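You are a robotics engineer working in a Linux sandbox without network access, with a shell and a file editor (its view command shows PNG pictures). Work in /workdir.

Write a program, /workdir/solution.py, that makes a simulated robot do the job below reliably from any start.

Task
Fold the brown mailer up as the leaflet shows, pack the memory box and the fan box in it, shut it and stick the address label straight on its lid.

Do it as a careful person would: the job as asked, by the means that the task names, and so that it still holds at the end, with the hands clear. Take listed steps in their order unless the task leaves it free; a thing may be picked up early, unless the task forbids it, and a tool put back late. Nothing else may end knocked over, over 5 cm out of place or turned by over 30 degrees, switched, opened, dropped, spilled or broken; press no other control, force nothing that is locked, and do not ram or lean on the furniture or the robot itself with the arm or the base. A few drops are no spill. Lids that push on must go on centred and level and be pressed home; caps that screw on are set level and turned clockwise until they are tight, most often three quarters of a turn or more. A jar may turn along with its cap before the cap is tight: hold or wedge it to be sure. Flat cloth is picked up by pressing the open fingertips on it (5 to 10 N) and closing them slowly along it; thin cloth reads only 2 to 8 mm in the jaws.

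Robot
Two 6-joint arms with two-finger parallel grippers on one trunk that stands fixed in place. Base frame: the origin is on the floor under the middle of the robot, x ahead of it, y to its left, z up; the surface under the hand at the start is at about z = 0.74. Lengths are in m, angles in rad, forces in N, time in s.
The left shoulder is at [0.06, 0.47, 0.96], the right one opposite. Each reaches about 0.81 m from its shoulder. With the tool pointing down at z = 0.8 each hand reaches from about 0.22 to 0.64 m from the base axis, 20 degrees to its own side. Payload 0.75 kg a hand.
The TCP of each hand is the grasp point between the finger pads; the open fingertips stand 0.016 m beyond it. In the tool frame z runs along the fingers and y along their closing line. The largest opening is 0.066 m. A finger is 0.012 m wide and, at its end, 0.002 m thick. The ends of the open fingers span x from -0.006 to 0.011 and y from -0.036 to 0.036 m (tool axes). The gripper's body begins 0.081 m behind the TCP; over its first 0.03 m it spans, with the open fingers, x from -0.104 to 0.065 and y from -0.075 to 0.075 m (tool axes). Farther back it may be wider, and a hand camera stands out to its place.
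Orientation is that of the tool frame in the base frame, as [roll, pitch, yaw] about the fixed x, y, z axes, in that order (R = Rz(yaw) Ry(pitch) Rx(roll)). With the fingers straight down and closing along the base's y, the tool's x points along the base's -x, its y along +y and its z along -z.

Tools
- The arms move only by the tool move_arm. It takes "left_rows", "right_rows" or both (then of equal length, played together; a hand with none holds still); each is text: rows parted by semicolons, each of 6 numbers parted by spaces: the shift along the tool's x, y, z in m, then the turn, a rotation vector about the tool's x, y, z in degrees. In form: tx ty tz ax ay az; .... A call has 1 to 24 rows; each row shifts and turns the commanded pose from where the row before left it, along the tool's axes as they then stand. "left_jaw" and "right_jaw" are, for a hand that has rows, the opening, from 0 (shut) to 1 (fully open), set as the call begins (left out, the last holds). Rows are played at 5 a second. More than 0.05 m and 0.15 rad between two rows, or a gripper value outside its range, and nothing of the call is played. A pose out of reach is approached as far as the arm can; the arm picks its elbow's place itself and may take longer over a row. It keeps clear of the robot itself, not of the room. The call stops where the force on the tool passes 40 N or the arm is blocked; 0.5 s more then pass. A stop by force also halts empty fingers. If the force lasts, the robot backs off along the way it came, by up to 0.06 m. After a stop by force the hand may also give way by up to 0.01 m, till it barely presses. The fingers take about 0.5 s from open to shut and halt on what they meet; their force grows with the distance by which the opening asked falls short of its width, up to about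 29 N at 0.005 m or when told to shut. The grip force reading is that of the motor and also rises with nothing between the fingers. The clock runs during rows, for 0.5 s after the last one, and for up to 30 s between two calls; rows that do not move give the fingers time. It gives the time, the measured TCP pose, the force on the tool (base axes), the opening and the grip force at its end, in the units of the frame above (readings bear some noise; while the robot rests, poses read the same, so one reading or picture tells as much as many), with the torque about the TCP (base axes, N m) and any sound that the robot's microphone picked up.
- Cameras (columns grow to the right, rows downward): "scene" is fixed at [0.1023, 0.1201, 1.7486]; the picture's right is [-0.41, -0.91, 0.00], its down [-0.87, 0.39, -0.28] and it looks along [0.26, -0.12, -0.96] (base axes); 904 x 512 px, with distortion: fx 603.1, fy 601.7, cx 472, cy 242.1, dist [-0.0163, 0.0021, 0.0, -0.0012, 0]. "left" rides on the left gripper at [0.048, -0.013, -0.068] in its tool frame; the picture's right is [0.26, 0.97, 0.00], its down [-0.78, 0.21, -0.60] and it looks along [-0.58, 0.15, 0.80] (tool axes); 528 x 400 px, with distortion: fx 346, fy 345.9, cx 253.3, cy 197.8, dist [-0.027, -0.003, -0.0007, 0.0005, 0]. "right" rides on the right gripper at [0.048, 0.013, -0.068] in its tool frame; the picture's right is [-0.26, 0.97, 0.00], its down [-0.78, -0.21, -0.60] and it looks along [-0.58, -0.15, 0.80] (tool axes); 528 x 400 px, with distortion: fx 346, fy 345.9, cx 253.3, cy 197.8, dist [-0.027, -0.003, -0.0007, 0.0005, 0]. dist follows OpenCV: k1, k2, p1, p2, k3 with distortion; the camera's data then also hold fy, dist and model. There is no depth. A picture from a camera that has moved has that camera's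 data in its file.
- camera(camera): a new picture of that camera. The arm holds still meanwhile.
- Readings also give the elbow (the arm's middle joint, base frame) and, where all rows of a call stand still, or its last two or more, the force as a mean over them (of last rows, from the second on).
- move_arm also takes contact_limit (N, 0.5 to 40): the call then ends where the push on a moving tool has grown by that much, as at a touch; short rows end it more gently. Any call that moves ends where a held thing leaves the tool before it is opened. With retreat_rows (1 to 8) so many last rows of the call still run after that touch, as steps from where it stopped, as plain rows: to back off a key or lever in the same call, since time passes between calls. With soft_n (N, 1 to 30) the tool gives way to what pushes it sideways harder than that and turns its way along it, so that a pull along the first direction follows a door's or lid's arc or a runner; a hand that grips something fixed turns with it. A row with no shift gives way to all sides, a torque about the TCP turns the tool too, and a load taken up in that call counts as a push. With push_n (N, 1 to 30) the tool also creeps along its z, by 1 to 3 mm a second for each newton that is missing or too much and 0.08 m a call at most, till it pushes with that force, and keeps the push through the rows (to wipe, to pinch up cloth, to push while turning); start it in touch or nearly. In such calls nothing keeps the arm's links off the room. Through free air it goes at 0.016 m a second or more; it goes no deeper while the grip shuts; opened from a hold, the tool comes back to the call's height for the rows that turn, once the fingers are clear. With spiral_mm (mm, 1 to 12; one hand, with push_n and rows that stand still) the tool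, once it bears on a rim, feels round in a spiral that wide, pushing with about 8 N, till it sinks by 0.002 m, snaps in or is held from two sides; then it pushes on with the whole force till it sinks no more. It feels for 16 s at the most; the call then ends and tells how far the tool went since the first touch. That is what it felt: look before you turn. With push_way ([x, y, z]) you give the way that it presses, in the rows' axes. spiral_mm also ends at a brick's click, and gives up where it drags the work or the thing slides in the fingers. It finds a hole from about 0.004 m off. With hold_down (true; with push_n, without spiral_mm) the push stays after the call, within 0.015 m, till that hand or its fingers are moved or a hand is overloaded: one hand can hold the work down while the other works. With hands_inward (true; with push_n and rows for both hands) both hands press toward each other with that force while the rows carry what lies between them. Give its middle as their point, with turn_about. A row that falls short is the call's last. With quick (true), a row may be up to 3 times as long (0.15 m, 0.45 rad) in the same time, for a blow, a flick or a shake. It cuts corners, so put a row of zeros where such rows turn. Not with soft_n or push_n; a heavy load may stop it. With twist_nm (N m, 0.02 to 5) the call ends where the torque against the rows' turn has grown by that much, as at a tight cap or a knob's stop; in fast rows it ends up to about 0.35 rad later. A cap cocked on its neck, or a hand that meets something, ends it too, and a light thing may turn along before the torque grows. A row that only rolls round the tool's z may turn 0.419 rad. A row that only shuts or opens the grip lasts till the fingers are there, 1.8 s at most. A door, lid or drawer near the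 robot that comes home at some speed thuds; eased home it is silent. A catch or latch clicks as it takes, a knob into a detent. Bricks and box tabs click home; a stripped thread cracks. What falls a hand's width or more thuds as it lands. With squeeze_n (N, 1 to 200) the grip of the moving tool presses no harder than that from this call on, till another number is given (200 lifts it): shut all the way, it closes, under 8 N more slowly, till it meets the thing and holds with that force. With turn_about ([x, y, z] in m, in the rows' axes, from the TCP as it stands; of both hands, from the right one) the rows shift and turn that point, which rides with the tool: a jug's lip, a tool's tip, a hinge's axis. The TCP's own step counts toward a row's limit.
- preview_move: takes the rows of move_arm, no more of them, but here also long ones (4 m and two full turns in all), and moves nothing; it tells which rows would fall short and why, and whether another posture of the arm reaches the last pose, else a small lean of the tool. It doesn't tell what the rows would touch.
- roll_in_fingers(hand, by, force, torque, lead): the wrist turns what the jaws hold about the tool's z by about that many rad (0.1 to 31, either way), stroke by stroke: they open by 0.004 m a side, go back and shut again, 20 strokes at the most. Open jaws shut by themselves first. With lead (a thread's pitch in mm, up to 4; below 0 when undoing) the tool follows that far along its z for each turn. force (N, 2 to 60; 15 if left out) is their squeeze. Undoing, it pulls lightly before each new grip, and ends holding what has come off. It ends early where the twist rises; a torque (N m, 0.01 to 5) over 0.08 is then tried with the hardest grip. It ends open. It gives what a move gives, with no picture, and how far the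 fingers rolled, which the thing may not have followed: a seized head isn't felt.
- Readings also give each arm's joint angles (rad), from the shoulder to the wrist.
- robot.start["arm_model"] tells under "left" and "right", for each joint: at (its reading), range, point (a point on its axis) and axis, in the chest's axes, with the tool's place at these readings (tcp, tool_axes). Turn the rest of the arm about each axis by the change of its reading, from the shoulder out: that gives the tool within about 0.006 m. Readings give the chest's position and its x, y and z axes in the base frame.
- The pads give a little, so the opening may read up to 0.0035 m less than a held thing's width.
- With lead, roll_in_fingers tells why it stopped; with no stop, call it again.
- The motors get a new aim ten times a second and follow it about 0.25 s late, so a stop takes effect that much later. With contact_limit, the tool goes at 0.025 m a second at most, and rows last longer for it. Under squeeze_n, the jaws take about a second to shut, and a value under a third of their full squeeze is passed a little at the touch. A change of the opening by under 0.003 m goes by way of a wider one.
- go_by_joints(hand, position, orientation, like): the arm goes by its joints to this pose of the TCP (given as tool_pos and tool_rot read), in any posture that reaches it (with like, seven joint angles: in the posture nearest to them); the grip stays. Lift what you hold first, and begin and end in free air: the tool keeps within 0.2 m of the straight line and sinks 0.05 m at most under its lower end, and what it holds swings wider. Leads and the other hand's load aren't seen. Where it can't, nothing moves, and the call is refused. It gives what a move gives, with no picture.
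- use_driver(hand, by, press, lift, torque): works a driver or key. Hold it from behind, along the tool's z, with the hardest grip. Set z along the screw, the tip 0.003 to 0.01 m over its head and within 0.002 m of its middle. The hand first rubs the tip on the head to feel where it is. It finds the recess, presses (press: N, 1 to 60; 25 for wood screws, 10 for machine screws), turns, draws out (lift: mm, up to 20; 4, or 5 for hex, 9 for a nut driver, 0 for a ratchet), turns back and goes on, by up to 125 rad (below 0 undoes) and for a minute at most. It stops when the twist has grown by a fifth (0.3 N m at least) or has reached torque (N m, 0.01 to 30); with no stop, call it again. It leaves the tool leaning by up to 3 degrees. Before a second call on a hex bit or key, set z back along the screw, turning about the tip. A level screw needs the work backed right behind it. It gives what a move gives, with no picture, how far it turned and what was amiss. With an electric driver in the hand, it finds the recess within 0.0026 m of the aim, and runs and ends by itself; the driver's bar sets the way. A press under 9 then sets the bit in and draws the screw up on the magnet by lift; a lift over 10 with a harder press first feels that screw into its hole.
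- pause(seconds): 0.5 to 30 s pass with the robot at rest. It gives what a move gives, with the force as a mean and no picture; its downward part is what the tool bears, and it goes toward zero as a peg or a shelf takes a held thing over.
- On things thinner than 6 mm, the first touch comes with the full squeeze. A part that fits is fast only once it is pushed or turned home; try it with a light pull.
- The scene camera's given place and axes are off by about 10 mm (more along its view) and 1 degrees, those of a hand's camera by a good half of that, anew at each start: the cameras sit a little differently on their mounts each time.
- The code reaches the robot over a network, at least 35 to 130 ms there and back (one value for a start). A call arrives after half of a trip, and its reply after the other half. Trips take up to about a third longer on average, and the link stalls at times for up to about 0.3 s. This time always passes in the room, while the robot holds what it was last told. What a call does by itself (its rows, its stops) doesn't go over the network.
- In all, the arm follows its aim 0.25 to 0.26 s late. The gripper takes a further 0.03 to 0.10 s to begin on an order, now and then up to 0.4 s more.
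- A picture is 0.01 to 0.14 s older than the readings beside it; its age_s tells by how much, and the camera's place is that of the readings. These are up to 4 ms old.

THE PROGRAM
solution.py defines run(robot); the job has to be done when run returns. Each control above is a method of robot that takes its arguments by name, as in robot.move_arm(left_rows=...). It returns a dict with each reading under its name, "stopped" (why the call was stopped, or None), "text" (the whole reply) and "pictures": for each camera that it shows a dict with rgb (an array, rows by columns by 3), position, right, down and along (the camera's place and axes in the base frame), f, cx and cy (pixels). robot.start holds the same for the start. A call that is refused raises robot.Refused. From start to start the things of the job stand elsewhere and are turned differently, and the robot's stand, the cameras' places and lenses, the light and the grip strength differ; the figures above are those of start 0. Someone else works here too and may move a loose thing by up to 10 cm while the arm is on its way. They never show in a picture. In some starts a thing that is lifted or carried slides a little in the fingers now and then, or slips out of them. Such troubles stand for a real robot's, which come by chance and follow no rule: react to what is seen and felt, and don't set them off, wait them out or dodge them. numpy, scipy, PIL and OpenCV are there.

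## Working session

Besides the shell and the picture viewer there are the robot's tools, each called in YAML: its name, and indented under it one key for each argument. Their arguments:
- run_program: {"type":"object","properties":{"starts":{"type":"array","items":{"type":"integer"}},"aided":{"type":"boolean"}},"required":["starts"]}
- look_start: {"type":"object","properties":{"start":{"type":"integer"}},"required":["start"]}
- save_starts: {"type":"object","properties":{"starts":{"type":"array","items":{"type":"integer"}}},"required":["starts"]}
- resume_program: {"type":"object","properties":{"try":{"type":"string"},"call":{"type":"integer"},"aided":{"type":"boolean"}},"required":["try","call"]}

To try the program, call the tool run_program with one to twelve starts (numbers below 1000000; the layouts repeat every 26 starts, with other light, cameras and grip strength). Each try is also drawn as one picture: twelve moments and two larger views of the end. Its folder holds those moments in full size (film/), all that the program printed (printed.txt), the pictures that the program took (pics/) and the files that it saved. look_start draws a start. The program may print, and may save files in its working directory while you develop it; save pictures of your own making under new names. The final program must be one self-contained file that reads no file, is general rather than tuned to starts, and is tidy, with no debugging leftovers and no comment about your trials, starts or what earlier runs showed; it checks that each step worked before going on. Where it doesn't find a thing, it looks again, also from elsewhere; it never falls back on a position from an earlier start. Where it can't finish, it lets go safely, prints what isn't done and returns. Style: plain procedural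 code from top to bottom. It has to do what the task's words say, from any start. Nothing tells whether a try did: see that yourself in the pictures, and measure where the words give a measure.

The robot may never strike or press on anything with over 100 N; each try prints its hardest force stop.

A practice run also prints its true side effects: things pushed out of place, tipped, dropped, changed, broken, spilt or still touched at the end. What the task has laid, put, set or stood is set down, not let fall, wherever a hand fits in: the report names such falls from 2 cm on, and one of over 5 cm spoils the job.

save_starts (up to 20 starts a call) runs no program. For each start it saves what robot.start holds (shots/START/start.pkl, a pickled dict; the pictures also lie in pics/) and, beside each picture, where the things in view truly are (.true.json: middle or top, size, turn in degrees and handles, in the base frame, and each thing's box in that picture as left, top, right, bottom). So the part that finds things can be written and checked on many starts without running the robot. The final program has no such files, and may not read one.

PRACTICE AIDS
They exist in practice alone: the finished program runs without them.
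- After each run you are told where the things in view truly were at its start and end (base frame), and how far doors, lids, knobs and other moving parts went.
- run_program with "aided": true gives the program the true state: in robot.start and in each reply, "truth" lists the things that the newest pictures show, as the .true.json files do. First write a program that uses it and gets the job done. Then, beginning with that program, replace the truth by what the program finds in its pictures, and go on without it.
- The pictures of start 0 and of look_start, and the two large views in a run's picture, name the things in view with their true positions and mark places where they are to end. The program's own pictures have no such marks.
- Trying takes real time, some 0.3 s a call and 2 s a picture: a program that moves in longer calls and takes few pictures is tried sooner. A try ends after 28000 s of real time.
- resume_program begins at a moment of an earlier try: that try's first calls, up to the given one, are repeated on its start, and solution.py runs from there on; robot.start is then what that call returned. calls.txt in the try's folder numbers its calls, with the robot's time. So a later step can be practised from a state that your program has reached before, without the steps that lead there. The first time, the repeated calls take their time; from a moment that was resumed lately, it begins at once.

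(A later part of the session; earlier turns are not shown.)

View /tmp/p2.png

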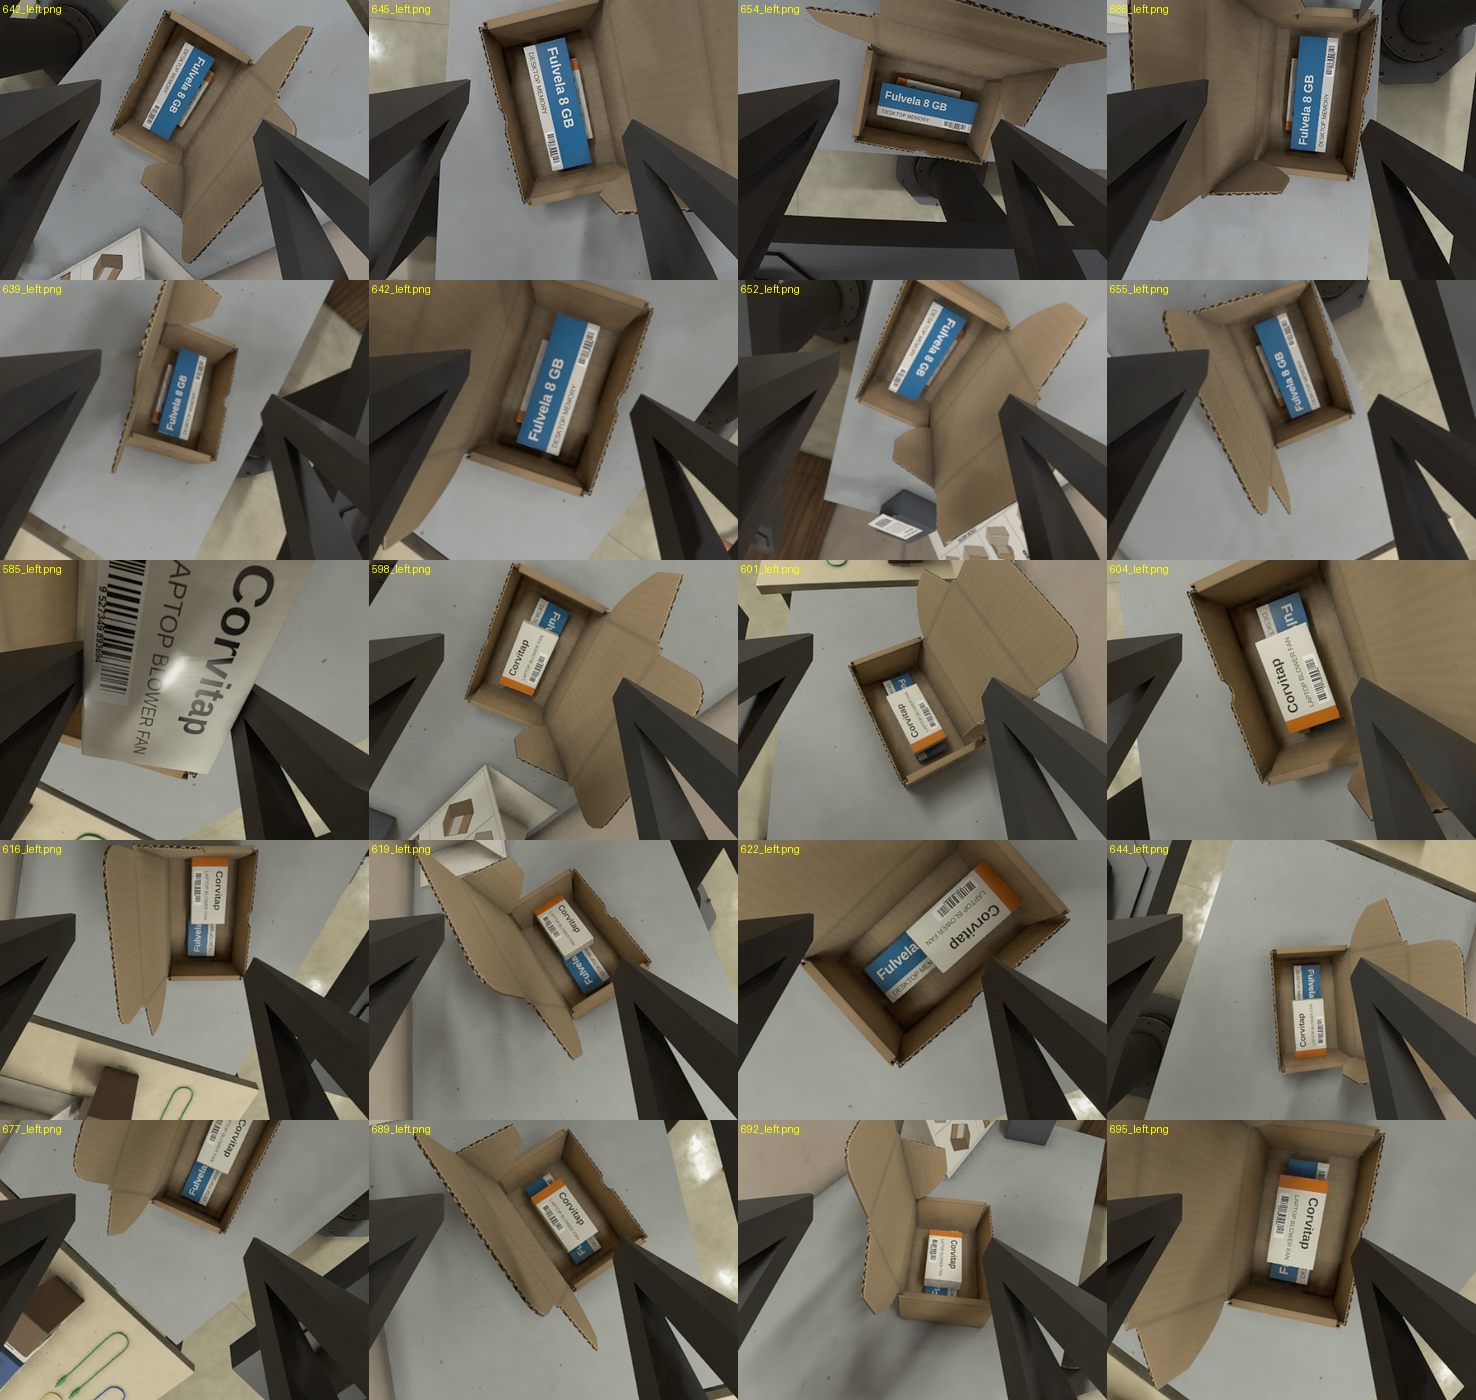

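```bash
cd /workdir && sed -n '570,692p' runs/091_start271/calls.txt | cut -c1-260
```

```text
570 1192.4 s move_arm
571 1193.6 s pause
572 1193.8 s camera
573 1195.3 s move_arm
574 1196.4 s pause
575 1196.6 s camera
576 1200.6 s move_arm
577 1203.5 s move_arm
578 1204.6 s pause
579 1204.8 s camera
580 1207.5 s move_arm
581 1208.6 s pause
582 1208.8 s camera
583 1214.3 s move_arm
584 1215.3 s move_arm
585 1216.5 s pause
586 1216.6 s camera
587 1220.9 s move_arm
588 1224.9 s move_arm
589 1226.0 s pause
590 1226.2 s camera
591 1228.0 s move_arm
592 1229.1 s pause
593 1229.2 s camera
594 1232.0 s move_arm
595 1233.1 s pause
596 1233.3 s camera
597 1236.0 s move_arm
598 1237.1 s pause
599 1237.3 s camera
600 1240.6 s move_arm
601 1241.7 s pause
602 1241.9 s camera
603 1243.4 s move_arm
604 1244.6 s pause
605 1244.7 s camera
606 1246.8 s move_arm
607 1248.0 s pause
608 1248.1 s camera
609 1251.7 s move_arm
610 1254.8 s move_arm
611 1256.0 s pause
612 1256.1 s camera
613 1257.8 s move_arm
614 1259.0 s pause
615 1259.1 s camera
616 1260.9 s move_arm
617 1262.1 s pause
618 1262.2 s camera
619 1265.1 s move_arm
620 1267.4 s move_arm
621 1268.6 s move_arm
622 1270.5 s move_arm
623 1271.3 s move_arm
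624 1272.2 s move_arm
625 1273.1 s move_arm
626 1274.3 s move_arm
627 1276.2 s move_arm
628 1280.0 s move_arm
629 1281.1 s pause
630 1281.3 s camera
631 1283.8 s move_arm
632 1284.9 s pause
633 1285.1 s camera
634 1288.5 s move_arm
635 1289.6 s pause
636 1289.8 s camera
637 1295.5 s move_arm
638 1298.4 s move_arm
639 1299.9 s move_arm
640 1301.2 s move_arm
641 1304.8 s move_arm
642 1306.1 s move_arm
643 1307.2 s move_arm
644 1310.4 s move_arm
645 1311.6 s pause
646 1311.7 s camera
647 1316.8 s move_arm
648 1318.0 s pause
649 1318.1 s camera
650 1321.8 s move_arm
651 1323.1 s go_by_joints
652 1325.0 s move_arm
653 1326.7 s move_arm
654 1327.5 s move_arm
655 1328.3 s move_arm
656 1329.2 s move_arm
657 1330.3 s move_arm
658 1331.6 s move_arm
659 1334.5 s move_arm
660 1336.1 s move_arm
661 1337.4 s move_arm
662 1340.9 s move_arm
663 1342.5 s pause
664 1344.8 s move_arm
665 1346.0 s move_arm
666 1347.1 s move_arm
667 1350.4 s move_arm
668 1355.1 s move_arm
669 1357.2 s move_arm
670 1365.9 s pause
671 1367.7 s move_arm
672 1368.9 s move_arm
673 1371.4 s move_arm
674 1376.8 s move_arm
675 1378.0 s pause
676 1378.1 s camera
677 1381.2 s move_arm
678 1382.4 s pause
679 1382.5 s camera
680 1389.2 s move_arm
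681 1390.7 s move_arm
682 1392.3 s move_arm
683 1393.6 s move_arm
684 1398.9 s move_arm
685 1406.5 s pause
686 1409.6 s move_arm
687 1410.8 s move_arm
688 1411.9 s move_arm
689 1415.9 s move_arm
690 1417.1 s pause
691 1417.2 s camera
692 1420.7 s move_arm
```

```bash
cd /workdir && grep -n "^def " solution.py | awk -F'def ' '{printf "%s%s | ", $1, $2}' | cut -c1-9000; echo
```

```text
30:unit(v): | 34:make(p=(0, 0, 0), rot=None): | 42:shift(x, y, z): | 46:spin(vector): | 50:spin_of(T): | 54:turn(axis, degrees, about=(0, 0, 0)): | 59:inv(T): | 63:apply(T, points): | 67:sin(degrees): | 71:cos(degrees): | 75:heading(v): | 79:tool(p, roll, tilt=0, toward=0): | 85:spot(x, y, yaw): | 89:level(T): | 93:above(T, height): | 97:behind(T, distance): | 101:oblong(left, right, near, far): | 105:solid(outline, *heights): | 109:apart(A, B): | 113:askew(A, B): | 117:through(stops, step, angle): | 142:about_y(a): | 147:about_z(a): | 152:forward(hand, q): | 162:backward(hand, T, near): | 178:base_error(hand, errors): | 182:true_pose(hand, q, errors=None): | 188:joints_for(hand, T, near=None): | 194:mount(hand, errors=None): | 201:follow(hand, path, near=None): | 209:allowed(q): | 213:read_pose(hand): | 219:stated_pose(picture): | 224:read_joints(hand): | 228:where(hand): | 232:aim(hand): | 236:width(hand): | 240:lag(q, way): | 250:give(hand, q, push): | 256:take_over(hand): | 261:begin(robot): | 269:commands_for(hand, joints, press): | 280:rows_through(hand, commands): | 286:rows_needed(hand, first, last): | 294:heed(reply): | 299:send(commands, jaws, options): | 340:play(joints, jaws=None, presses=None, **options): | 349:move(hand, *poses, step=35, angle=6.3, jaw=None, press=None, **options): | 354:grip(hand, gap, **options): | 359:bear(hand, newtons): | 363:slide(hand, T, way, newtons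): | 373:home_in(hand, T, within=1, axes=(1, 1, 1)): | 381:settle(hand, T, within=1, axes=(1, 1, 1)): | 386:wait(seconds): | 390:slack(joints): | 396:posture(hand, *poses): | 404:reset(hand, q): | 419:both_halves(half): | 449:crease(name, angle): | 454:panel(angles, name): | 460:bite(u, v, toward, hand_up): | 466:folding(name, hold, first, *later): | 482:placed(name): | 488:skin(*spans): | 501:arm_points(hand, q, gap): | 510:hull(points): | 514:outside(points, planes): | 527:off_own_arm(hand, q, points): | 535:clearances(hand, joints, gap=66): | 553:ease(hand, poses, gap=66, touched=()): | 562:span(first, last): | 566:squared(waypoints): | 578:clear_way(hand, waypoints, margin): | 585:ways_out(hand, q): | 599:find_way(hand, start, goal, wanted=18): | 625:travel(hand, T, jaw=None, ahead=()): | 644:park(hand): | 649:back_off(hand): | 663:project(view, T, points): | 668:fill(image, pixels, value): | 672:camera(view, errors=None): | 676:develop(hand, picture): | 711:contrast(colour, seen): | 719:match(views, name, near, reach, turns, cell): | 748:search(views, name, near, reach, swing=180): | 753:rim(outline): | 765:silhouette(view, T, angles): | 772:sample(image, pixels, order=1): | 776:edges(view, T, angles, reach): | 801:misfit(view, T, angles, pairs): | 811:gaze(hand, eye, ray, roll): | 817:in_sight(hand, T, points): | 823:viewpoints(hand, points, distances, tilt, count): | 840:picture(hand): | 845:view_from(hand, T): | 851:view_of(hand, points, distances, tilt): | 861:shrunk(view): | 872:swaying(): | 877:state_of(x): | 881:changes(loose): | 886:rough_fits(views, loose, far): | 922:fine_fit(views, loose, first): | 943:track(views, loose, far=False): | 949:telling_views(loose): | 974:look(*loose): | 989:attempt(*loose): | 1010:sight(view): | 1026:fit_errors(views): | 1042:varied_views(hand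, count): | 1055:area(x, y, half): | 1059:find_blank(): | 1071:calibrate(): | 1102:note(name, pose): | 1107:on_table(points, over=0): | 1111:find_leaflet(views): | 1118:survey(*names): | 1137:locate(hand, name): | 1150:find_mailer(): | 1162:find_things(): | 1168:easy(hand, T, name): | 1182:grasps(hand, name, pose, holds=HOLDS, slants=SLANTS): | 1187:packing_hold(name, pose): | 1193:confirm(hand, name, pose, within, likeness): | 1200:in_hand(hand, name): | 1204:take_box(hand, name, slant, hold): | 1221:set_down(hand, name, hold, place): | 1230:bring_box(hand, name, slant, hold, pose, exactly=False): | 1245:free(name, places, margin): | 1255:draw_out(name): | 1272:shift_box(hand, name, suits): | 1294:off_edge(x, y, yaw, room=62): | 1299:flat_place(x): | 1304:left_out(): | 1309:right_out(): | 1313:lies_at(place): | 1317:slope(name): | 1321:let_up(): | 1327:stand_back(): | 1332:hold_down(point): | 1350:carry(*places): | 1358:drag(place): | 1365:carry_by_front(hand_up, *places): | 1376:left_wall_hold(height): | 1380:take_left_wall(height=45): | 1388:leave_left_wall(): | 1393:turn_right_side_out(): | 1407:bring_tray(place): | 1425:pinch(name, gap, tilt, angle=0): | 1432:tip_heights(): | 1436:slide_to_edge(name, inward): | 1458:start_flap(name): | 1475:catching(name, first, tilt, twist): | 1489:catch(name, tilt, twist, ahead): | 1501:front_course(place, tilt, twist): | 1510:front_grasp(place): | 1520:starting_place(): | 1535:blank_route(first, last): | 1544:make_room(): | 1568:crease_front(): | 1585:fold_front(): | 1596:start_back(): | 1612:crease_back(): | 1641:fold_back(): | 1664:push_round(name): | 1681:fold_ear(name, held): | 1692:lay_out(place): | 1698:fold_left_ears(): | 1705:nudge_walls(): | 1717:side_angles(side, outer, top, inner): | 1721:left_swing(hold, *stages): | 1725:raise_left_side():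 | 1737:curl_left_side(): | 1753:fork(side, u, z, outer=90, lean=0): | 1759:push_over(side, curl): | 1774:crease_top(side): | 1786:press_ridge(side): | 1797:push_upright(side): | 1806:draw_tabs(side): | 1824:roll_side(side): | 1842:stands(side): | 1846:latched(side): | 1857:press_home(side): | 1865:fold_left_side(): | 1882:fold_right_ears(): | 1889:tip_over(): | 1903:fold_right_side(): | 1920:in_tray(name): | 1925:overhang(name): | 1930:fetch(name): | 1941:lower_in(name, hold): | 1952:straighten(name): | 1964:pack(): | 1987:bend(name, holds, angle, seconds): | 2005:crease_wing(side): | 2026:fold_wing(side, held): | 2036:fold_right_wing(): | 2042:hold_beside_lid(): | 2060:on_tuck(lid, tuck, reach): | 2066:on_lid(lid, lean): | 2071:lid_angle(): | 2075:lower_lid(): | 2091:press_lid(): | 2103:is_shut(): | 2107:shut(): | 2136:push_to_labelling(): | 2149:at_label_end(fingers, pitch, lift, gap): | 2155:peeling(fingers, pitch, last): | 2165:over_lid(fingers, height): | 2171:peel_label(): | 2193:dab(u, v, height=69): | 2197:press_shut(): | 2208:see_label(*poses): | 2218:lay_label(fingers): | 2240:press_label(): | 2249:stick_label(): | 2261:finish(): | 2293:run(robot): | 
```

run_program:
  starts: [280,281,282,283,284,285,286,287,288,289,290,291]

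```text
start 280: the program ran to its end; ended at 1610 s after 827 calls; force stops 0; side effects: none; picture: runs/092_start280/film.png
truly, at the start (base frame, m): brown mailer middle [0.356, 0.236, 0.741], turned -77.0 degrees; memory box middle [0.28, -0.25, 0.748], turned -92.0 degrees; brown mailer inside top [0.36, 0.237, 0.743], turned -77.0 degrees; fan box middle [0.374, -0.142, 0.751], turned 2.0 degrees; address label middle [0.374, -0.315, 0.815], turned -100.0 degrees; brown mailer back wall middle [0.445, 0.257, 0.741], turned to -0.0 degrees (shut 90.0, open 0.0); brown mailer right outer wall middle [0.386, 0.112, 0.741], turned to -0.0 degrees (shut 90.0, open 0.0); brown mailer front wall middle [0.269, 0.215, 0.741], turned to 0.0 degrees (shut 90.0, open 0.0); brown mailer right back ear middle [0.47, 0.144, 0.741], turned to 0.0 degrees (shut 90.0, open 0.0); brown mailer right front ear middle [0.296, 0.104, 0.741], turned to -0.0 degrees (shut 90.0, open 0.0); brown mailer right wall top middle [0.394, 0.076, 0.741], turned to 0.0 degrees (shut 90.0, open 0.0); label feeder middle [0.399, -0.32, 0.777], turned -100.0 degrees; mailer leaflet middle [0.594, -0.195, 0.873], turned -89.0 degrees; brown mailer left outer wall middle [0.327, 0.36, 0.741], turned to -0.0 degrees (shut 90.0, open 0.0); brown mailer right inner wall middle [0.403, 0.04, 0.741], turned to 0.0 degrees (shut 90.0, open 0.0); brown mailer left back ear middle [0.417, 0.368, 0.741], turned to 0.0 degrees (shut 90.0, open 0.0)
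truly, at the end (base frame, m): address label middle [0.412, 0.147, 0.809], turned -72.0 degrees; label feeder middle [0.399, -0.32, 0.777], turned -100.0 degrees; brown mailer left wall top middle [0.37, 0.253, 0.809], turned to 92.9 degrees (shut 90.0, open 0.0); brown mailer left outer wall middle [0.369, 0.256, 0.776], turned to 89.6 degrees (shut 90.0, open 0.0); brown mailer left back ear middle [0.401, 0.263, 0.775], turned to 89.5 degrees (shut 90.0, open 0.0); brown mailer left inner wall middle [0.372, 0.25, 0.776], turned to 86.5 degrees (shut 90.0, open 0.0); brown mailer left front ear middle [0.338, 0.243, 0.776], turned to 89.5 degrees (shut 90.0, open 0.0); mailer leaflet middle [0.594, -0.195, 0.873], turned -89.0 degrees; brown mailer lid middle [0.402, 0.169, 0.807], turned to 94.5 degrees (shut 90.0, open 0.0); brown mailer back wall middle [0.453, 0.185, 0.776], turned to 87.9 degrees (shut 90.0, open 0.0); brown mailer tuck flap middle [0.349, 0.151, 0.774], turned to 84.7 degrees (shut 90.0, open 0.0); brown mailer front wall middle [0.342, 0.149, 0.775], turned to 85.2 degrees (shut 90.0, open 0.0)
truly, parts that move: brown mailer back wall turns from 90 (shut) to 0 (open) degrees: -0 at the start, -0.1 to 150.2 on the way, 87.9 at the end; brown mailer right outer wall turns from 90 (shut) to 0 (open) degrees: -0 at the start, -0.7 to 90.4 on the way, 89.6 at the end; brown mailer front wall turns from 90 (shut) to 0 (open) degrees: 0 at the start, 0 to 146 on the way, 85.2 at the end; brown mailer right back ear turns from 90 (shut) to 0 (open) degrees: 0 at the start, -36.5 to 141.6 on the way, 89.5 at the end; brown mailer right front ear turns from 90 (shut) to 0 (open) degrees: -0 at the start, -21.6 to 151.9 on the way, 89.5 at the end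; brown mailer right wall top turns from 90 (shut) to 0 (open) degrees: 0 at the start, -0.5 to 97.6 on the way, 94.7 at the end; brown mailer left outer wall turns from 90 (shut) to 0 (open) degrees: -0 at the start, -0.8 to 90.4 on the way, 89.6 at the end; brown mailer right inner wall turns from 90 (shut) to 0 (open) degrees: 0 at the start, 0 to 111.8 on the way, 84.7 at the end

start 281: the program ran to its end; ended at 1228 s after 635 calls; force stops 0; side effects: none; picture: runs/092_start281/film.png
truly, at the start (base frame, m): brown mailer middle [0.353, 0.404, 0.741], turned -97.0 degrees; memory box middle [0.347, 0.097, 0.748], turned -171.0 degrees; brown mailer inside top [0.357, 0.404, 0.743], turned -97.0 degrees; fan box middle [0.327, -0.018, 0.751], turned -156.0 degrees; address label middle [0.342, -0.154, 0.815], turned -78.0 degrees; brown mailer right inner wall middle [0.327, 0.204, 0.741], turned to 0.0 degrees (shut 90.0, open 0.0); label feeder middle [0.367, -0.149, 0.777], turned -78.0 degrees; brown mailer right wall top middle [0.332, 0.241, 0.741], turned to 0.0 degrees (shut 90.0, open 0.0); brown mailer front wall middle [0.264, 0.416, 0.741], turned to 0.0 degrees (shut 90.0, open 0.0); brown mailer back wall middle [0.443, 0.392, 0.741], turned to -0.0 degrees (shut 90.0, open 0.0); brown mailer left outer wall middle [0.37, 0.531, 0.741], turned to -0.0 degrees (shut 90.0, open 0.0); brown mailer right outer wall middle [0.337, 0.278, 0.741], turned to -0.0 degrees (shut 90.0, open 0.0); brown mailer left front ear middle [0.28, 0.53, 0.741], turned to -0.0 degrees (shut 90.0, open 0.0); brown mailer right front ear middle [0.25, 0.301, 0.741], turned to -0.0 degrees (shut 90.0, open 0.0); brown mailer left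 back ear middle [0.456, 0.507, 0.741], turned to 0.0 degrees (shut 90.0, open 0.0); brown mailer right back ear middle [0.427, 0.279, 0.741], turned to 0.0 degrees (shut 90.0, open 0.0)
truly, at the end (base frame, m): brown mailer middle [0.441, 0.395, 0.741], turned -71.0 degrees; memory box middle [0.454, 0.397, 0.766], turned -69.0 degrees; brown mailer inside top [0.445, 0.396, 0.743], turned -71.0 degrees; fan box middle [0.327, -0.018, 0.751], turned -156.0 degrees; address label middle [0.342, -0.154, 0.815], turned -78.0 degrees; brown mailer left wall top middle [0.412, 0.48, 0.809], turned to 93.3 degrees (shut 90.0, open 0.0); brown mailer left lid wing middle [0.478, 0.521, 0.863], turned to 0.2 degrees (shut 90.0, open 0.0); brown mailer tuck flap middle [0.531, 0.425, 0.946], turned to 0.7 degrees (shut 90.0, open 0.0); brown mailer left outer wall middle [0.411, 0.484, 0.776], turned to 89.6 degrees (shut 90.0, open 0.0); brown mailer left inner wall middle [0.414, 0.477, 0.776], turned to 86.1 degrees (shut 90.0, open 0.0); brown mailer lid middle [0.513, 0.419, 0.863], turned to -8.2 degrees (shut 90.0, open 0.0); brown mailer front wall middle [0.388, 0.377, 0.775], turned to 91.1 degrees (shut 90.0, open 0.0); brown mailer right lid wing middle [0.516, 0.334, 0.868], turned to 91.5 degrees (shut 90.0, open 0.0); brown mailer back wall middle [0.498, 0.414, 0.776], turned to 84.8 degrees (shut 90.0, open 0.0); label feeder middle [0.367, -0.149, 0.777], turned -78.0 degrees; brown mailer right wall top middle [0.47, 0.31, 0.81], turned to 80.8 degrees (shut 90.0, open 0.0)
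truly, parts that move: brown mailer right inner wall turns from 90 (shut) to 0 (open) degrees: 0 at the start, 0 to 110 on the way, 98.6 at the end; brown mailer right wall top turns from 90 (shut) to 0 (open) degrees: 0 at the start, -0.5 to 96.9 on the way, 80.8 at the end; brown mailer front wall turns from 90 (shut) to 0 (open) degrees: 0 at the start, 0 to 147.2 on the way, 91.1 at the end; brown mailer back wall turns from 90 (shut) to 0 (open) degrees: -0 at the start, -0.1 to 153.4 on the way, 84.8 at the end; brown mailer left outer wall turns from 90 (shut) to 0 (open) degrees: -0 at the start, -0.9 to 90.4 on the way, 89.6 at the end; brown mailer right outer wall turns from 90 (shut) to 0 (open) degrees: -0 at the start, -0.7 to 90.4 on the way, 89.7 at the end; brown mailer left front ear turns from 90 (shut) to 0 (open) degrees: -0 at the start, -24.9 to 140.1 on the way, 89.5 at the end; brown mailer right front ear turns from 90 (shut) to 0 (open) degrees: -0 at the start, -24.9 to 150.7 on the way, 89.5 at the end
Stopped: not found: memory box. Not done: pack the boxes; shut the lid; bring the mailer to the label; stick the label on; make sure that the lid is down and the label straight.

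start 282: the program ran to its end; ended at 1777 s after 860 calls; force stops 0; side effects: none; picture: runs/092_start282/film.png
truly, at the start (base frame, m): brown mailer middle [0.404, 0.285, 0.741], turned -58.0 degrees; memory box middle [0.356, -0.013, 0.748], turned -111.0 degrees; brown mailer inside top [0.408, 0.287, 0.743], turned -58.0 degrees; fan box middle [0.316, -0.151, 0.751], turned -1.0 degrees; address label middle [0.386, -0.273, 0.815], turned -93.0 degrees; brown mailer front wall middle [0.328, 0.238, 0.741], turned to 0.0 degrees (shut 90.0, open 0.0); brown mailer left front ear middle [0.268, 0.336, 0.741], turned to -0.0 degrees (shut 90.0, open 0.0); brown mailer left outer wall middle [0.337, 0.393, 0.741], turned to -0.0 degrees (shut 90.0, open 0.0); brown mailer back wall middle [0.481, 0.333, 0.741], turned to -0.0 degrees (shut 90.0, open 0.0); brown mailer right front ear middle [0.389, 0.14, 0.741], turned to -0.0 degrees (shut 90.0, open 0.0); brown mailer right outer wall middle [0.472, 0.177, 0.741], turned to -0.0 degrees (shut 90.0, open 0.0); brown mailer left wall top middle [0.317, 0.425, 0.741], turned to 0.0 degrees (shut 90.0, open 0.0); brown mailer left back ear middle [0.419, 0.43, 0.741], turned to 0.0 degrees (shut 90.0, open 0.0); brown mailer right back ear middle [0.541, 0.234, 0.741], turned to 0.0 degrees (shut 90.0, open 0.0); brown mailer right wall top middle [0.491, 0.145, 0.741], turned to 0.0 degrees (shut 90.0, open 0.0); brown mailer left inner wall middle [0.298, 0.456, 0.741], turned to 0.0 degrees (shut 90.0, open 0.0)
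truly, at the end (base frame, m): address label middle [0.38, 0.149, 0.809], turned -74.0 degrees; label feeder middle [0.412, -0.274, 0.777], turned -93.0 degrees; brown mailer left wall top middle [0.349, 0.256, 0.809], turned to 91.6 degrees (shut 90.0, open 0.0); brown mailer left outer wall middle [0.348, 0.259, 0.776], turned to 89.6 degrees (shut 90.0, open 0.0); brown mailer left inner wall middle [0.35, 0.253, 0.776], turned to 87.8 degrees (shut 90.0, open 0.0); brown mailer left lid wing middle [0.357, 0.248, 0.782], turned to 95.0 degrees (shut 90.0, open 0.0); brown mailer left front ear middle [0.316, 0.247, 0.776], turned to 89.5 degrees (shut 90.0, open 0.0); brown mailer lid middle [0.378, 0.171, 0.807], turned to 94.5 degrees (shut 90.0, open 0.0); brown mailer back wall middle [0.43, 0.186, 0.776], turned to 87.9 degrees (shut 90.0, open 0.0); mailer leaflet middle [0.628, -0.145, 0.873], turned -95.0 degrees; brown mailer tuck flap middle [0.324, 0.155, 0.774], turned to 84.7 degrees (shut 90.0, open 0.0); brown mailer front wall middle [0.318, 0.153, 0.775], turned to 85.4 degrees (shut 90.0, open 0.0)
truly, parts that move: brown mailer front wall turns from 90 (shut) to 0 (open) degrees: 0 at the start, 0 to 145.4 on the way, 85.4 at the end; brown mailer left front ear turns from 90 (shut) to 0 (open) degrees: -0 at the start, -20.2 to 138.9 on the way, 89.5 at the end; brown mailer left outer wall turns from 90 (shut) to 0 (open) degrees: -0 at the start, -0.2 to 90.5 on the way, 89.6 at the end; brown mailer back wall turns from 90 (shut) to 0 (open) degrees: -0 at the start, -0.1 to 146.5 on the way, 87.9 at the end; brown mailer right front ear turns from 90 (shut) to 0 (open) degrees: -0 at the start, -20.2 to 153.8 on the way, 89.5 at the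 end; brown mailer right outer wall turns from 90 (shut) to 0 (open) degrees: -0 at the start, -0.8 to 90.4 on the way, 89.6 at the end; brown mailer left wall top turns from 90 (shut) to 0 (open) degrees: 0 at the start, -0.9 to 98.3 on the way, 91.6 at the end; brown mailer left back ear turns from 90 (shut) to 0 (open) degrees: 0 at the start, -24.2 to 144.5 on the way, 89.5 at the end
Trying again: left hand out of reach, approached as far as the arm can

start 283: the program ran to its end; ended at 1580 s after 807 calls; force stops 0; side effects: none; picture: runs/092_start283/film.png
truly, at the start (base frame, m): brown mailer middle [0.391, 0.336, 0.741], turned -102.0 degrees; memory box middle [0.496, -0.046, 0.748], turned -89.0 degrees; brown mailer inside top [0.394, 0.335, 0.743], turned -102.0 degrees; fan box middle [0.394, -0.017, 0.751], turned 61.0 degrees; address label middle [0.44, -0.218, 0.815], turned -100.0 degrees; label feeder middle [0.465, -0.223, 0.777], turned -100.0 degrees; brown mailer right inner wall middle [0.35, 0.138, 0.741], turned to 0.0 degrees (shut 90.0, open 0.0); brown mailer right wall top middle [0.357, 0.174, 0.741], turned to 0.0 degrees (shut 90.0, open 0.0); brown mailer front wall middle [0.302, 0.354, 0.741], turned to 0.0 degrees (shut 90.0, open 0.0); brown mailer right front ear middle [0.28, 0.241, 0.741], turned to -0.0 degrees (shut 90.0, open 0.0); mailer leaflet middle [0.667, -0.082, 0.873], turned -89.0 degrees; brown mailer right outer wall middle [0.365, 0.211, 0.741], turned to -0.0 degrees (shut 90.0, open 0.0); brown mailer left front ear middle [0.326, 0.466, 0.741], turned to -0.0 degrees (shut 90.0, open 0.0); brown mailer back wall middle [0.479, 0.318, 0.741], turned to -0.0 degrees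 (shut 90.0, open 0.0); brown mailer right back ear middle [0.455, 0.205, 0.741], turned to 0.0 degrees (shut 90.0, open 0.0); brown mailer left outer wall middle [0.416, 0.461, 0.741], turned to -0.0 degrees (shut 90.0, open 0.0)
truly, at the end (base frame, m): address label middle [0.391, 0.149, 0.809], turned -75.0 degrees; label feeder middle [0.465, -0.223, 0.777], turned -100.0 degrees; brown mailer left wall top middle [0.352, 0.255, 0.809], turned to 92.2 degrees (shut 90.0, open 0.0); brown mailer left outer wall middle [0.351, 0.258, 0.776], turned to 89.6 degrees (shut 90.0, open 0.0); brown mailer left back ear middle [0.384, 0.263, 0.775], turned to 89.5 degrees (shut 90.0, open 0.0); brown mailer left inner wall middle [0.353, 0.251, 0.776], turned to 87.2 degrees (shut 90.0, open 0.0); brown mailer left lid wing middle [0.36, 0.245, 0.782], turned to 96.5 degrees (shut 90.0, open 0.0); brown mailer left front ear middle [0.319, 0.246, 0.776], turned to 89.5 degrees (shut 90.0, open 0.0); brown mailer lid middle [0.38, 0.169, 0.807], turned to 94.5 degrees (shut 90.0, open 0.0); brown mailer back wall middle [0.432, 0.183, 0.776], turned to 87.9 degrees (shut 90.0, open 0.0); brown mailer tuck flap middle [0.325, 0.154, 0.774], turned to 84.7 degrees (shut 90.0, open 0.0); brown mailer front wall middle [0.319, 0.152, 0.775], turned to 85.4 degrees (shut 90.0, open 0.0)
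truly, parts that move: brown mailer right inner wall turns from 90 (shut) to 0 (open) degrees: 0 at the start, 0 to 111 on the way, 85.1 at the end; brown mailer right wall top turns from 90 (shut) to 0 (open) degrees: 0 at the start, -0.5 to 98.6 on the way, 94.3 at the end; brown mailer front wall turns from 90 (shut) to 0 (open) degrees: 0 at the start, 0 to 144.5 on the way, 85.4 at the end; brown mailer right front ear turns from 90 (shut) to 0 (open) degrees: -0 at the start, -17.8 to 152.2 on the way, 89.5 at the end; brown mailer right outer wall turns from 90 (shut) to 0 (open) degrees: -0 at the start, -5.2 to 90.4 on the way, 89.6 at the end; brown mailer left front ear turns from 90 (shut) to 0 (open) degrees: -0 at the start, -17.8 to 140.9 on the way, 89.5 at the end; brown mailer back wall turns from 90 (shut) to 0 (open) degrees: -0 at the start, -0.1 to 148.6 on the way, 87.9 at the end; brown mailer right back ear turns from 90 (shut) to 0 (open) degrees: 0 at the start, -29.5 to 143.9 on the way, 89.5 at the end

start 284: the program ran to its end; ended at 1572 s after 790 calls; force stops 0; side effects: none; picture: runs/092_start284/film.png
truly, at the start (base frame, m): brown mailer middle [0.417, 0.27, 0.741], turned -67.0 degrees; memory box middle [0.383, -0.01, 0.748], turned 140.0 degrees; brown mailer inside top [0.42, 0.271, 0.743], turned -67.0 degrees; fan box middle [0.524, -0.045, 0.751], turned 158.0 degrees; address label middle [0.417, -0.18, 0.815], turned -87.0 degrees; label feeder middle [0.443, -0.178, 0.777], turned -87.0 degrees; brown mailer left outer wall middle [0.366, 0.387, 0.741], turned to -0.0 degrees (shut 90.0, open 0.0); brown mailer front wall middle [0.334, 0.234, 0.741], turned to 0.0 degrees (shut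 90.0, open 0.0); brown mailer back wall middle [0.5, 0.306, 0.741], turned to -0.0 degrees (shut 90.0, open 0.0); brown mailer right front ear middle [0.381, 0.129, 0.741], turned to -0.0 degrees (shut 90.0, open 0.0); brown mailer left front ear middle [0.289, 0.34, 0.741], turned to -0.0 degrees (shut 90.0, open 0.0); brown mailer left back ear middle [0.453, 0.411, 0.741], turned to 0.0 degrees (shut 90.0, open 0.0); brown mailer left wall top middle [0.351, 0.421, 0.741], turned to 0.0 degrees (shut 90.0, open 0.0); brown mailer right inner wall middle [0.497, 0.085, 0.741], turned to 0.0 degrees (shut 90.0, open 0.0); brown mailer right wall top middle [0.482, 0.118, 0.741], turned to 0.0 degrees (shut 90.0, open 0.0); brown mailer right outer wall middle [0.468, 0.153, 0.741], turned to -0.0 degrees (shut 90.0, open 0.0)
truly, at the end (base frame, m): address label middle [0.389, 0.148, 0.809], turned -73.0 degrees; label feeder middle [0.443, -0.178, 0.777], turned -87.0 degrees; brown mailer left wall top middle [0.357, 0.253, 0.809], turned to 92.2 degrees (shut 90.0, open 0.0); brown mailer left outer wall middle [0.356, 0.256, 0.776], turned to 89.6 degrees (shut 90.0, open 0.0); brown mailer left inner wall middle [0.358, 0.249, 0.776], turned to 87.2 degrees (shut 90.0, open 0.0); brown mailer left lid wing middle [0.361, 0.244, 0.782], turned to 93.8 degrees (shut 90.0, open 0.0); brown mailer left front ear middle [0.324, 0.243, 0.776], turned to 89.5 degrees (shut 90.0, open 0.0); brown mailer lid middle [0.384, 0.166, 0.807], turned to 91.3 degrees (shut 90.0, open 0.0); brown mailer back wall middle [0.437, 0.183, 0.776], turned to 91.1 degrees (shut 90.0, open 0.0); brown mailer tuck flap middle [0.332, 0.151, 0.774], turned to 88.2 degrees (shut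 90.0, open 0.0); brown mailer front wall middle [0.327, 0.149, 0.775], turned to 85.2 degrees (shut 90.0, open 0.0)
truly, parts that move: brown mailer left outer wall turns from 90 (shut) to 0 (open) degrees: -0 at the start, -0.2 to 90.4 on the way, 89.6 at the end; brown mailer front wall turns from 90 (shut) to 0 (open) degrees: 0 at the start, 0 to 145.3 on the way, 85.2 at the end; brown mailer back wall turns from 90 (shut) to 0 (open) degrees: -0 at the start, -0.1 to 146.5 on the way, 91.1 at the end; brown mailer right front ear turns from 90 (shut) to 0 (open) degrees: -0 at the start, -19.8 to 148.9 on the way, 89.5 at the end; brown mailer left front ear turns from 90 (shut) to 0 (open) degrees: -0 at the start, -19.8 to 139 on the way, 89.5 at the end; brown mailer left back ear turns from 90 (shut) to 0 (open) degrees: 0 at the start, -24.2 to 143.9 on the way, 89.5 at the end; brown mailer left wall top turns from 90 (shut) to 0 (open) degrees: 0 at the start, -0.8 to 95.8 on the way, 92.2 at the end; brown mailer right inner wall turns from 90 (shut) to 0 (open) degrees: 0 at the start, 0 to 110.3 on the way, 84.8 at the end

start 285: the program ran to its end; ended at 1630 s after 845 calls; force stops 1, the hardest at 40 N; side effects: none; picture: runs/092_start285/film.png
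truly, at the start (base frame, m): brown mailer middle [0.404, 0.244, 0.741], turned -95.0 degrees; memory box middle [0.479, -0.156, 0.748], turned 93.0 degrees; brown mailer inside top [0.408, 0.244, 0.743], turned -95.0 degrees; fan box middle [0.366, -0.147, 0.751], turned 158.0 degrees; address label middle [0.395, -0.305, 0.815], turned -93.0 degrees; brown mailer front wall middle [0.314, 0.251, 0.741], turned to 0.0 degrees (shut 90.0, open 0.0); brown mailer right front ear middle [0.306, 0.137, 0.741], turned to -0.0 degrees (shut 90.0, open 0.0); brown mailer right outer wall middle [0.393, 0.117, 0.741], turned to -0.0 degrees (shut 90.0, open 0.0); brown mailer right wall top middle [0.39, 0.08, 0.741], turned to 0.0 degrees (shut 90.0, open 0.0); brown mailer back wall middle [0.494, 0.237, 0.741], turned to -0.0 degrees (shut 90.0, open 0.0); brown mailer right back ear middle [0.483, 0.122, 0.741], turned to 0.0 degrees (shut 90.0, open 0.0); brown mailer right inner wall middle [0.387, 0.043, 0.741], turned to 0.0 degrees (shut 90.0, open 0.0); brown mailer left front ear middle [0.325, 0.366, 0.741], turned to -0.0 degrees (shut 90.0, open 0.0); brown mailer left outer wall middle [0.414, 0.371, 0.741], turned to -0.0 degrees (shut 90.0, open 0.0); brown mailer left back ear middle [0.502, 0.351, 0.741], turned to 0.0 degrees (shut 90.0, open 0.0); brown mailer left wall top middle [0.417, 0.408, 0.741], turned to 0.0 degrees (shut 90.0, open 0.0)
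truly, at the end (base frame, m): fan box middle [0.369, 0.168, 0.771], turned -73.0 degrees; address label middle [0.38, 0.148, 0.815], turned -74.0 degrees; label feeder middle [0.42, -0.306, 0.777], turned -93.0 degrees; brown mailer left wall top middle [0.347, 0.255, 0.809], turned to 91.8 degrees (shut 90.0, open 0.0); brown mailer left back ear middle [0.379, 0.265, 0.776], turned to 89.5 degrees (shut 90.0, open 0.0); brown mailer left outer wall middle [0.346, 0.259, 0.776], turned to 89.6 degrees (shut 90.0, open 0.0); brown mailer left lid wing middle [0.355, 0.247, 0.788], turned to 93.5 degrees (shut 90.0, open 0.0); brown mailer left inner wall middle [0.348, 0.252, 0.776], turned to 87.6 degrees (shut 90.0, open 0.0); brown mailer left front ear middle [0.315, 0.245, 0.776], turned to 89.5 degrees (shut 90.0, open 0.0); brown mailer lid middle [0.379, 0.171, 0.813], turned to 90.2 degrees (shut 90.0, open 0.0); brown mailer back wall middle [0.43, 0.186, 0.776], turned to 86.1 degrees (shut 90.0, open 0.0); brown mailer tuck flap middle [0.324, 0.154, 0.786], turned to 87.7 degrees (shut 90.0, open 0.0); brown mailer front wall middle [0.316, 0.152, 0.775], turned to 85.1 degrees (shut 90.0, open 0.0); mailer leaflet middle [0.666, -0.173, 0.873], turned -86.0 degrees
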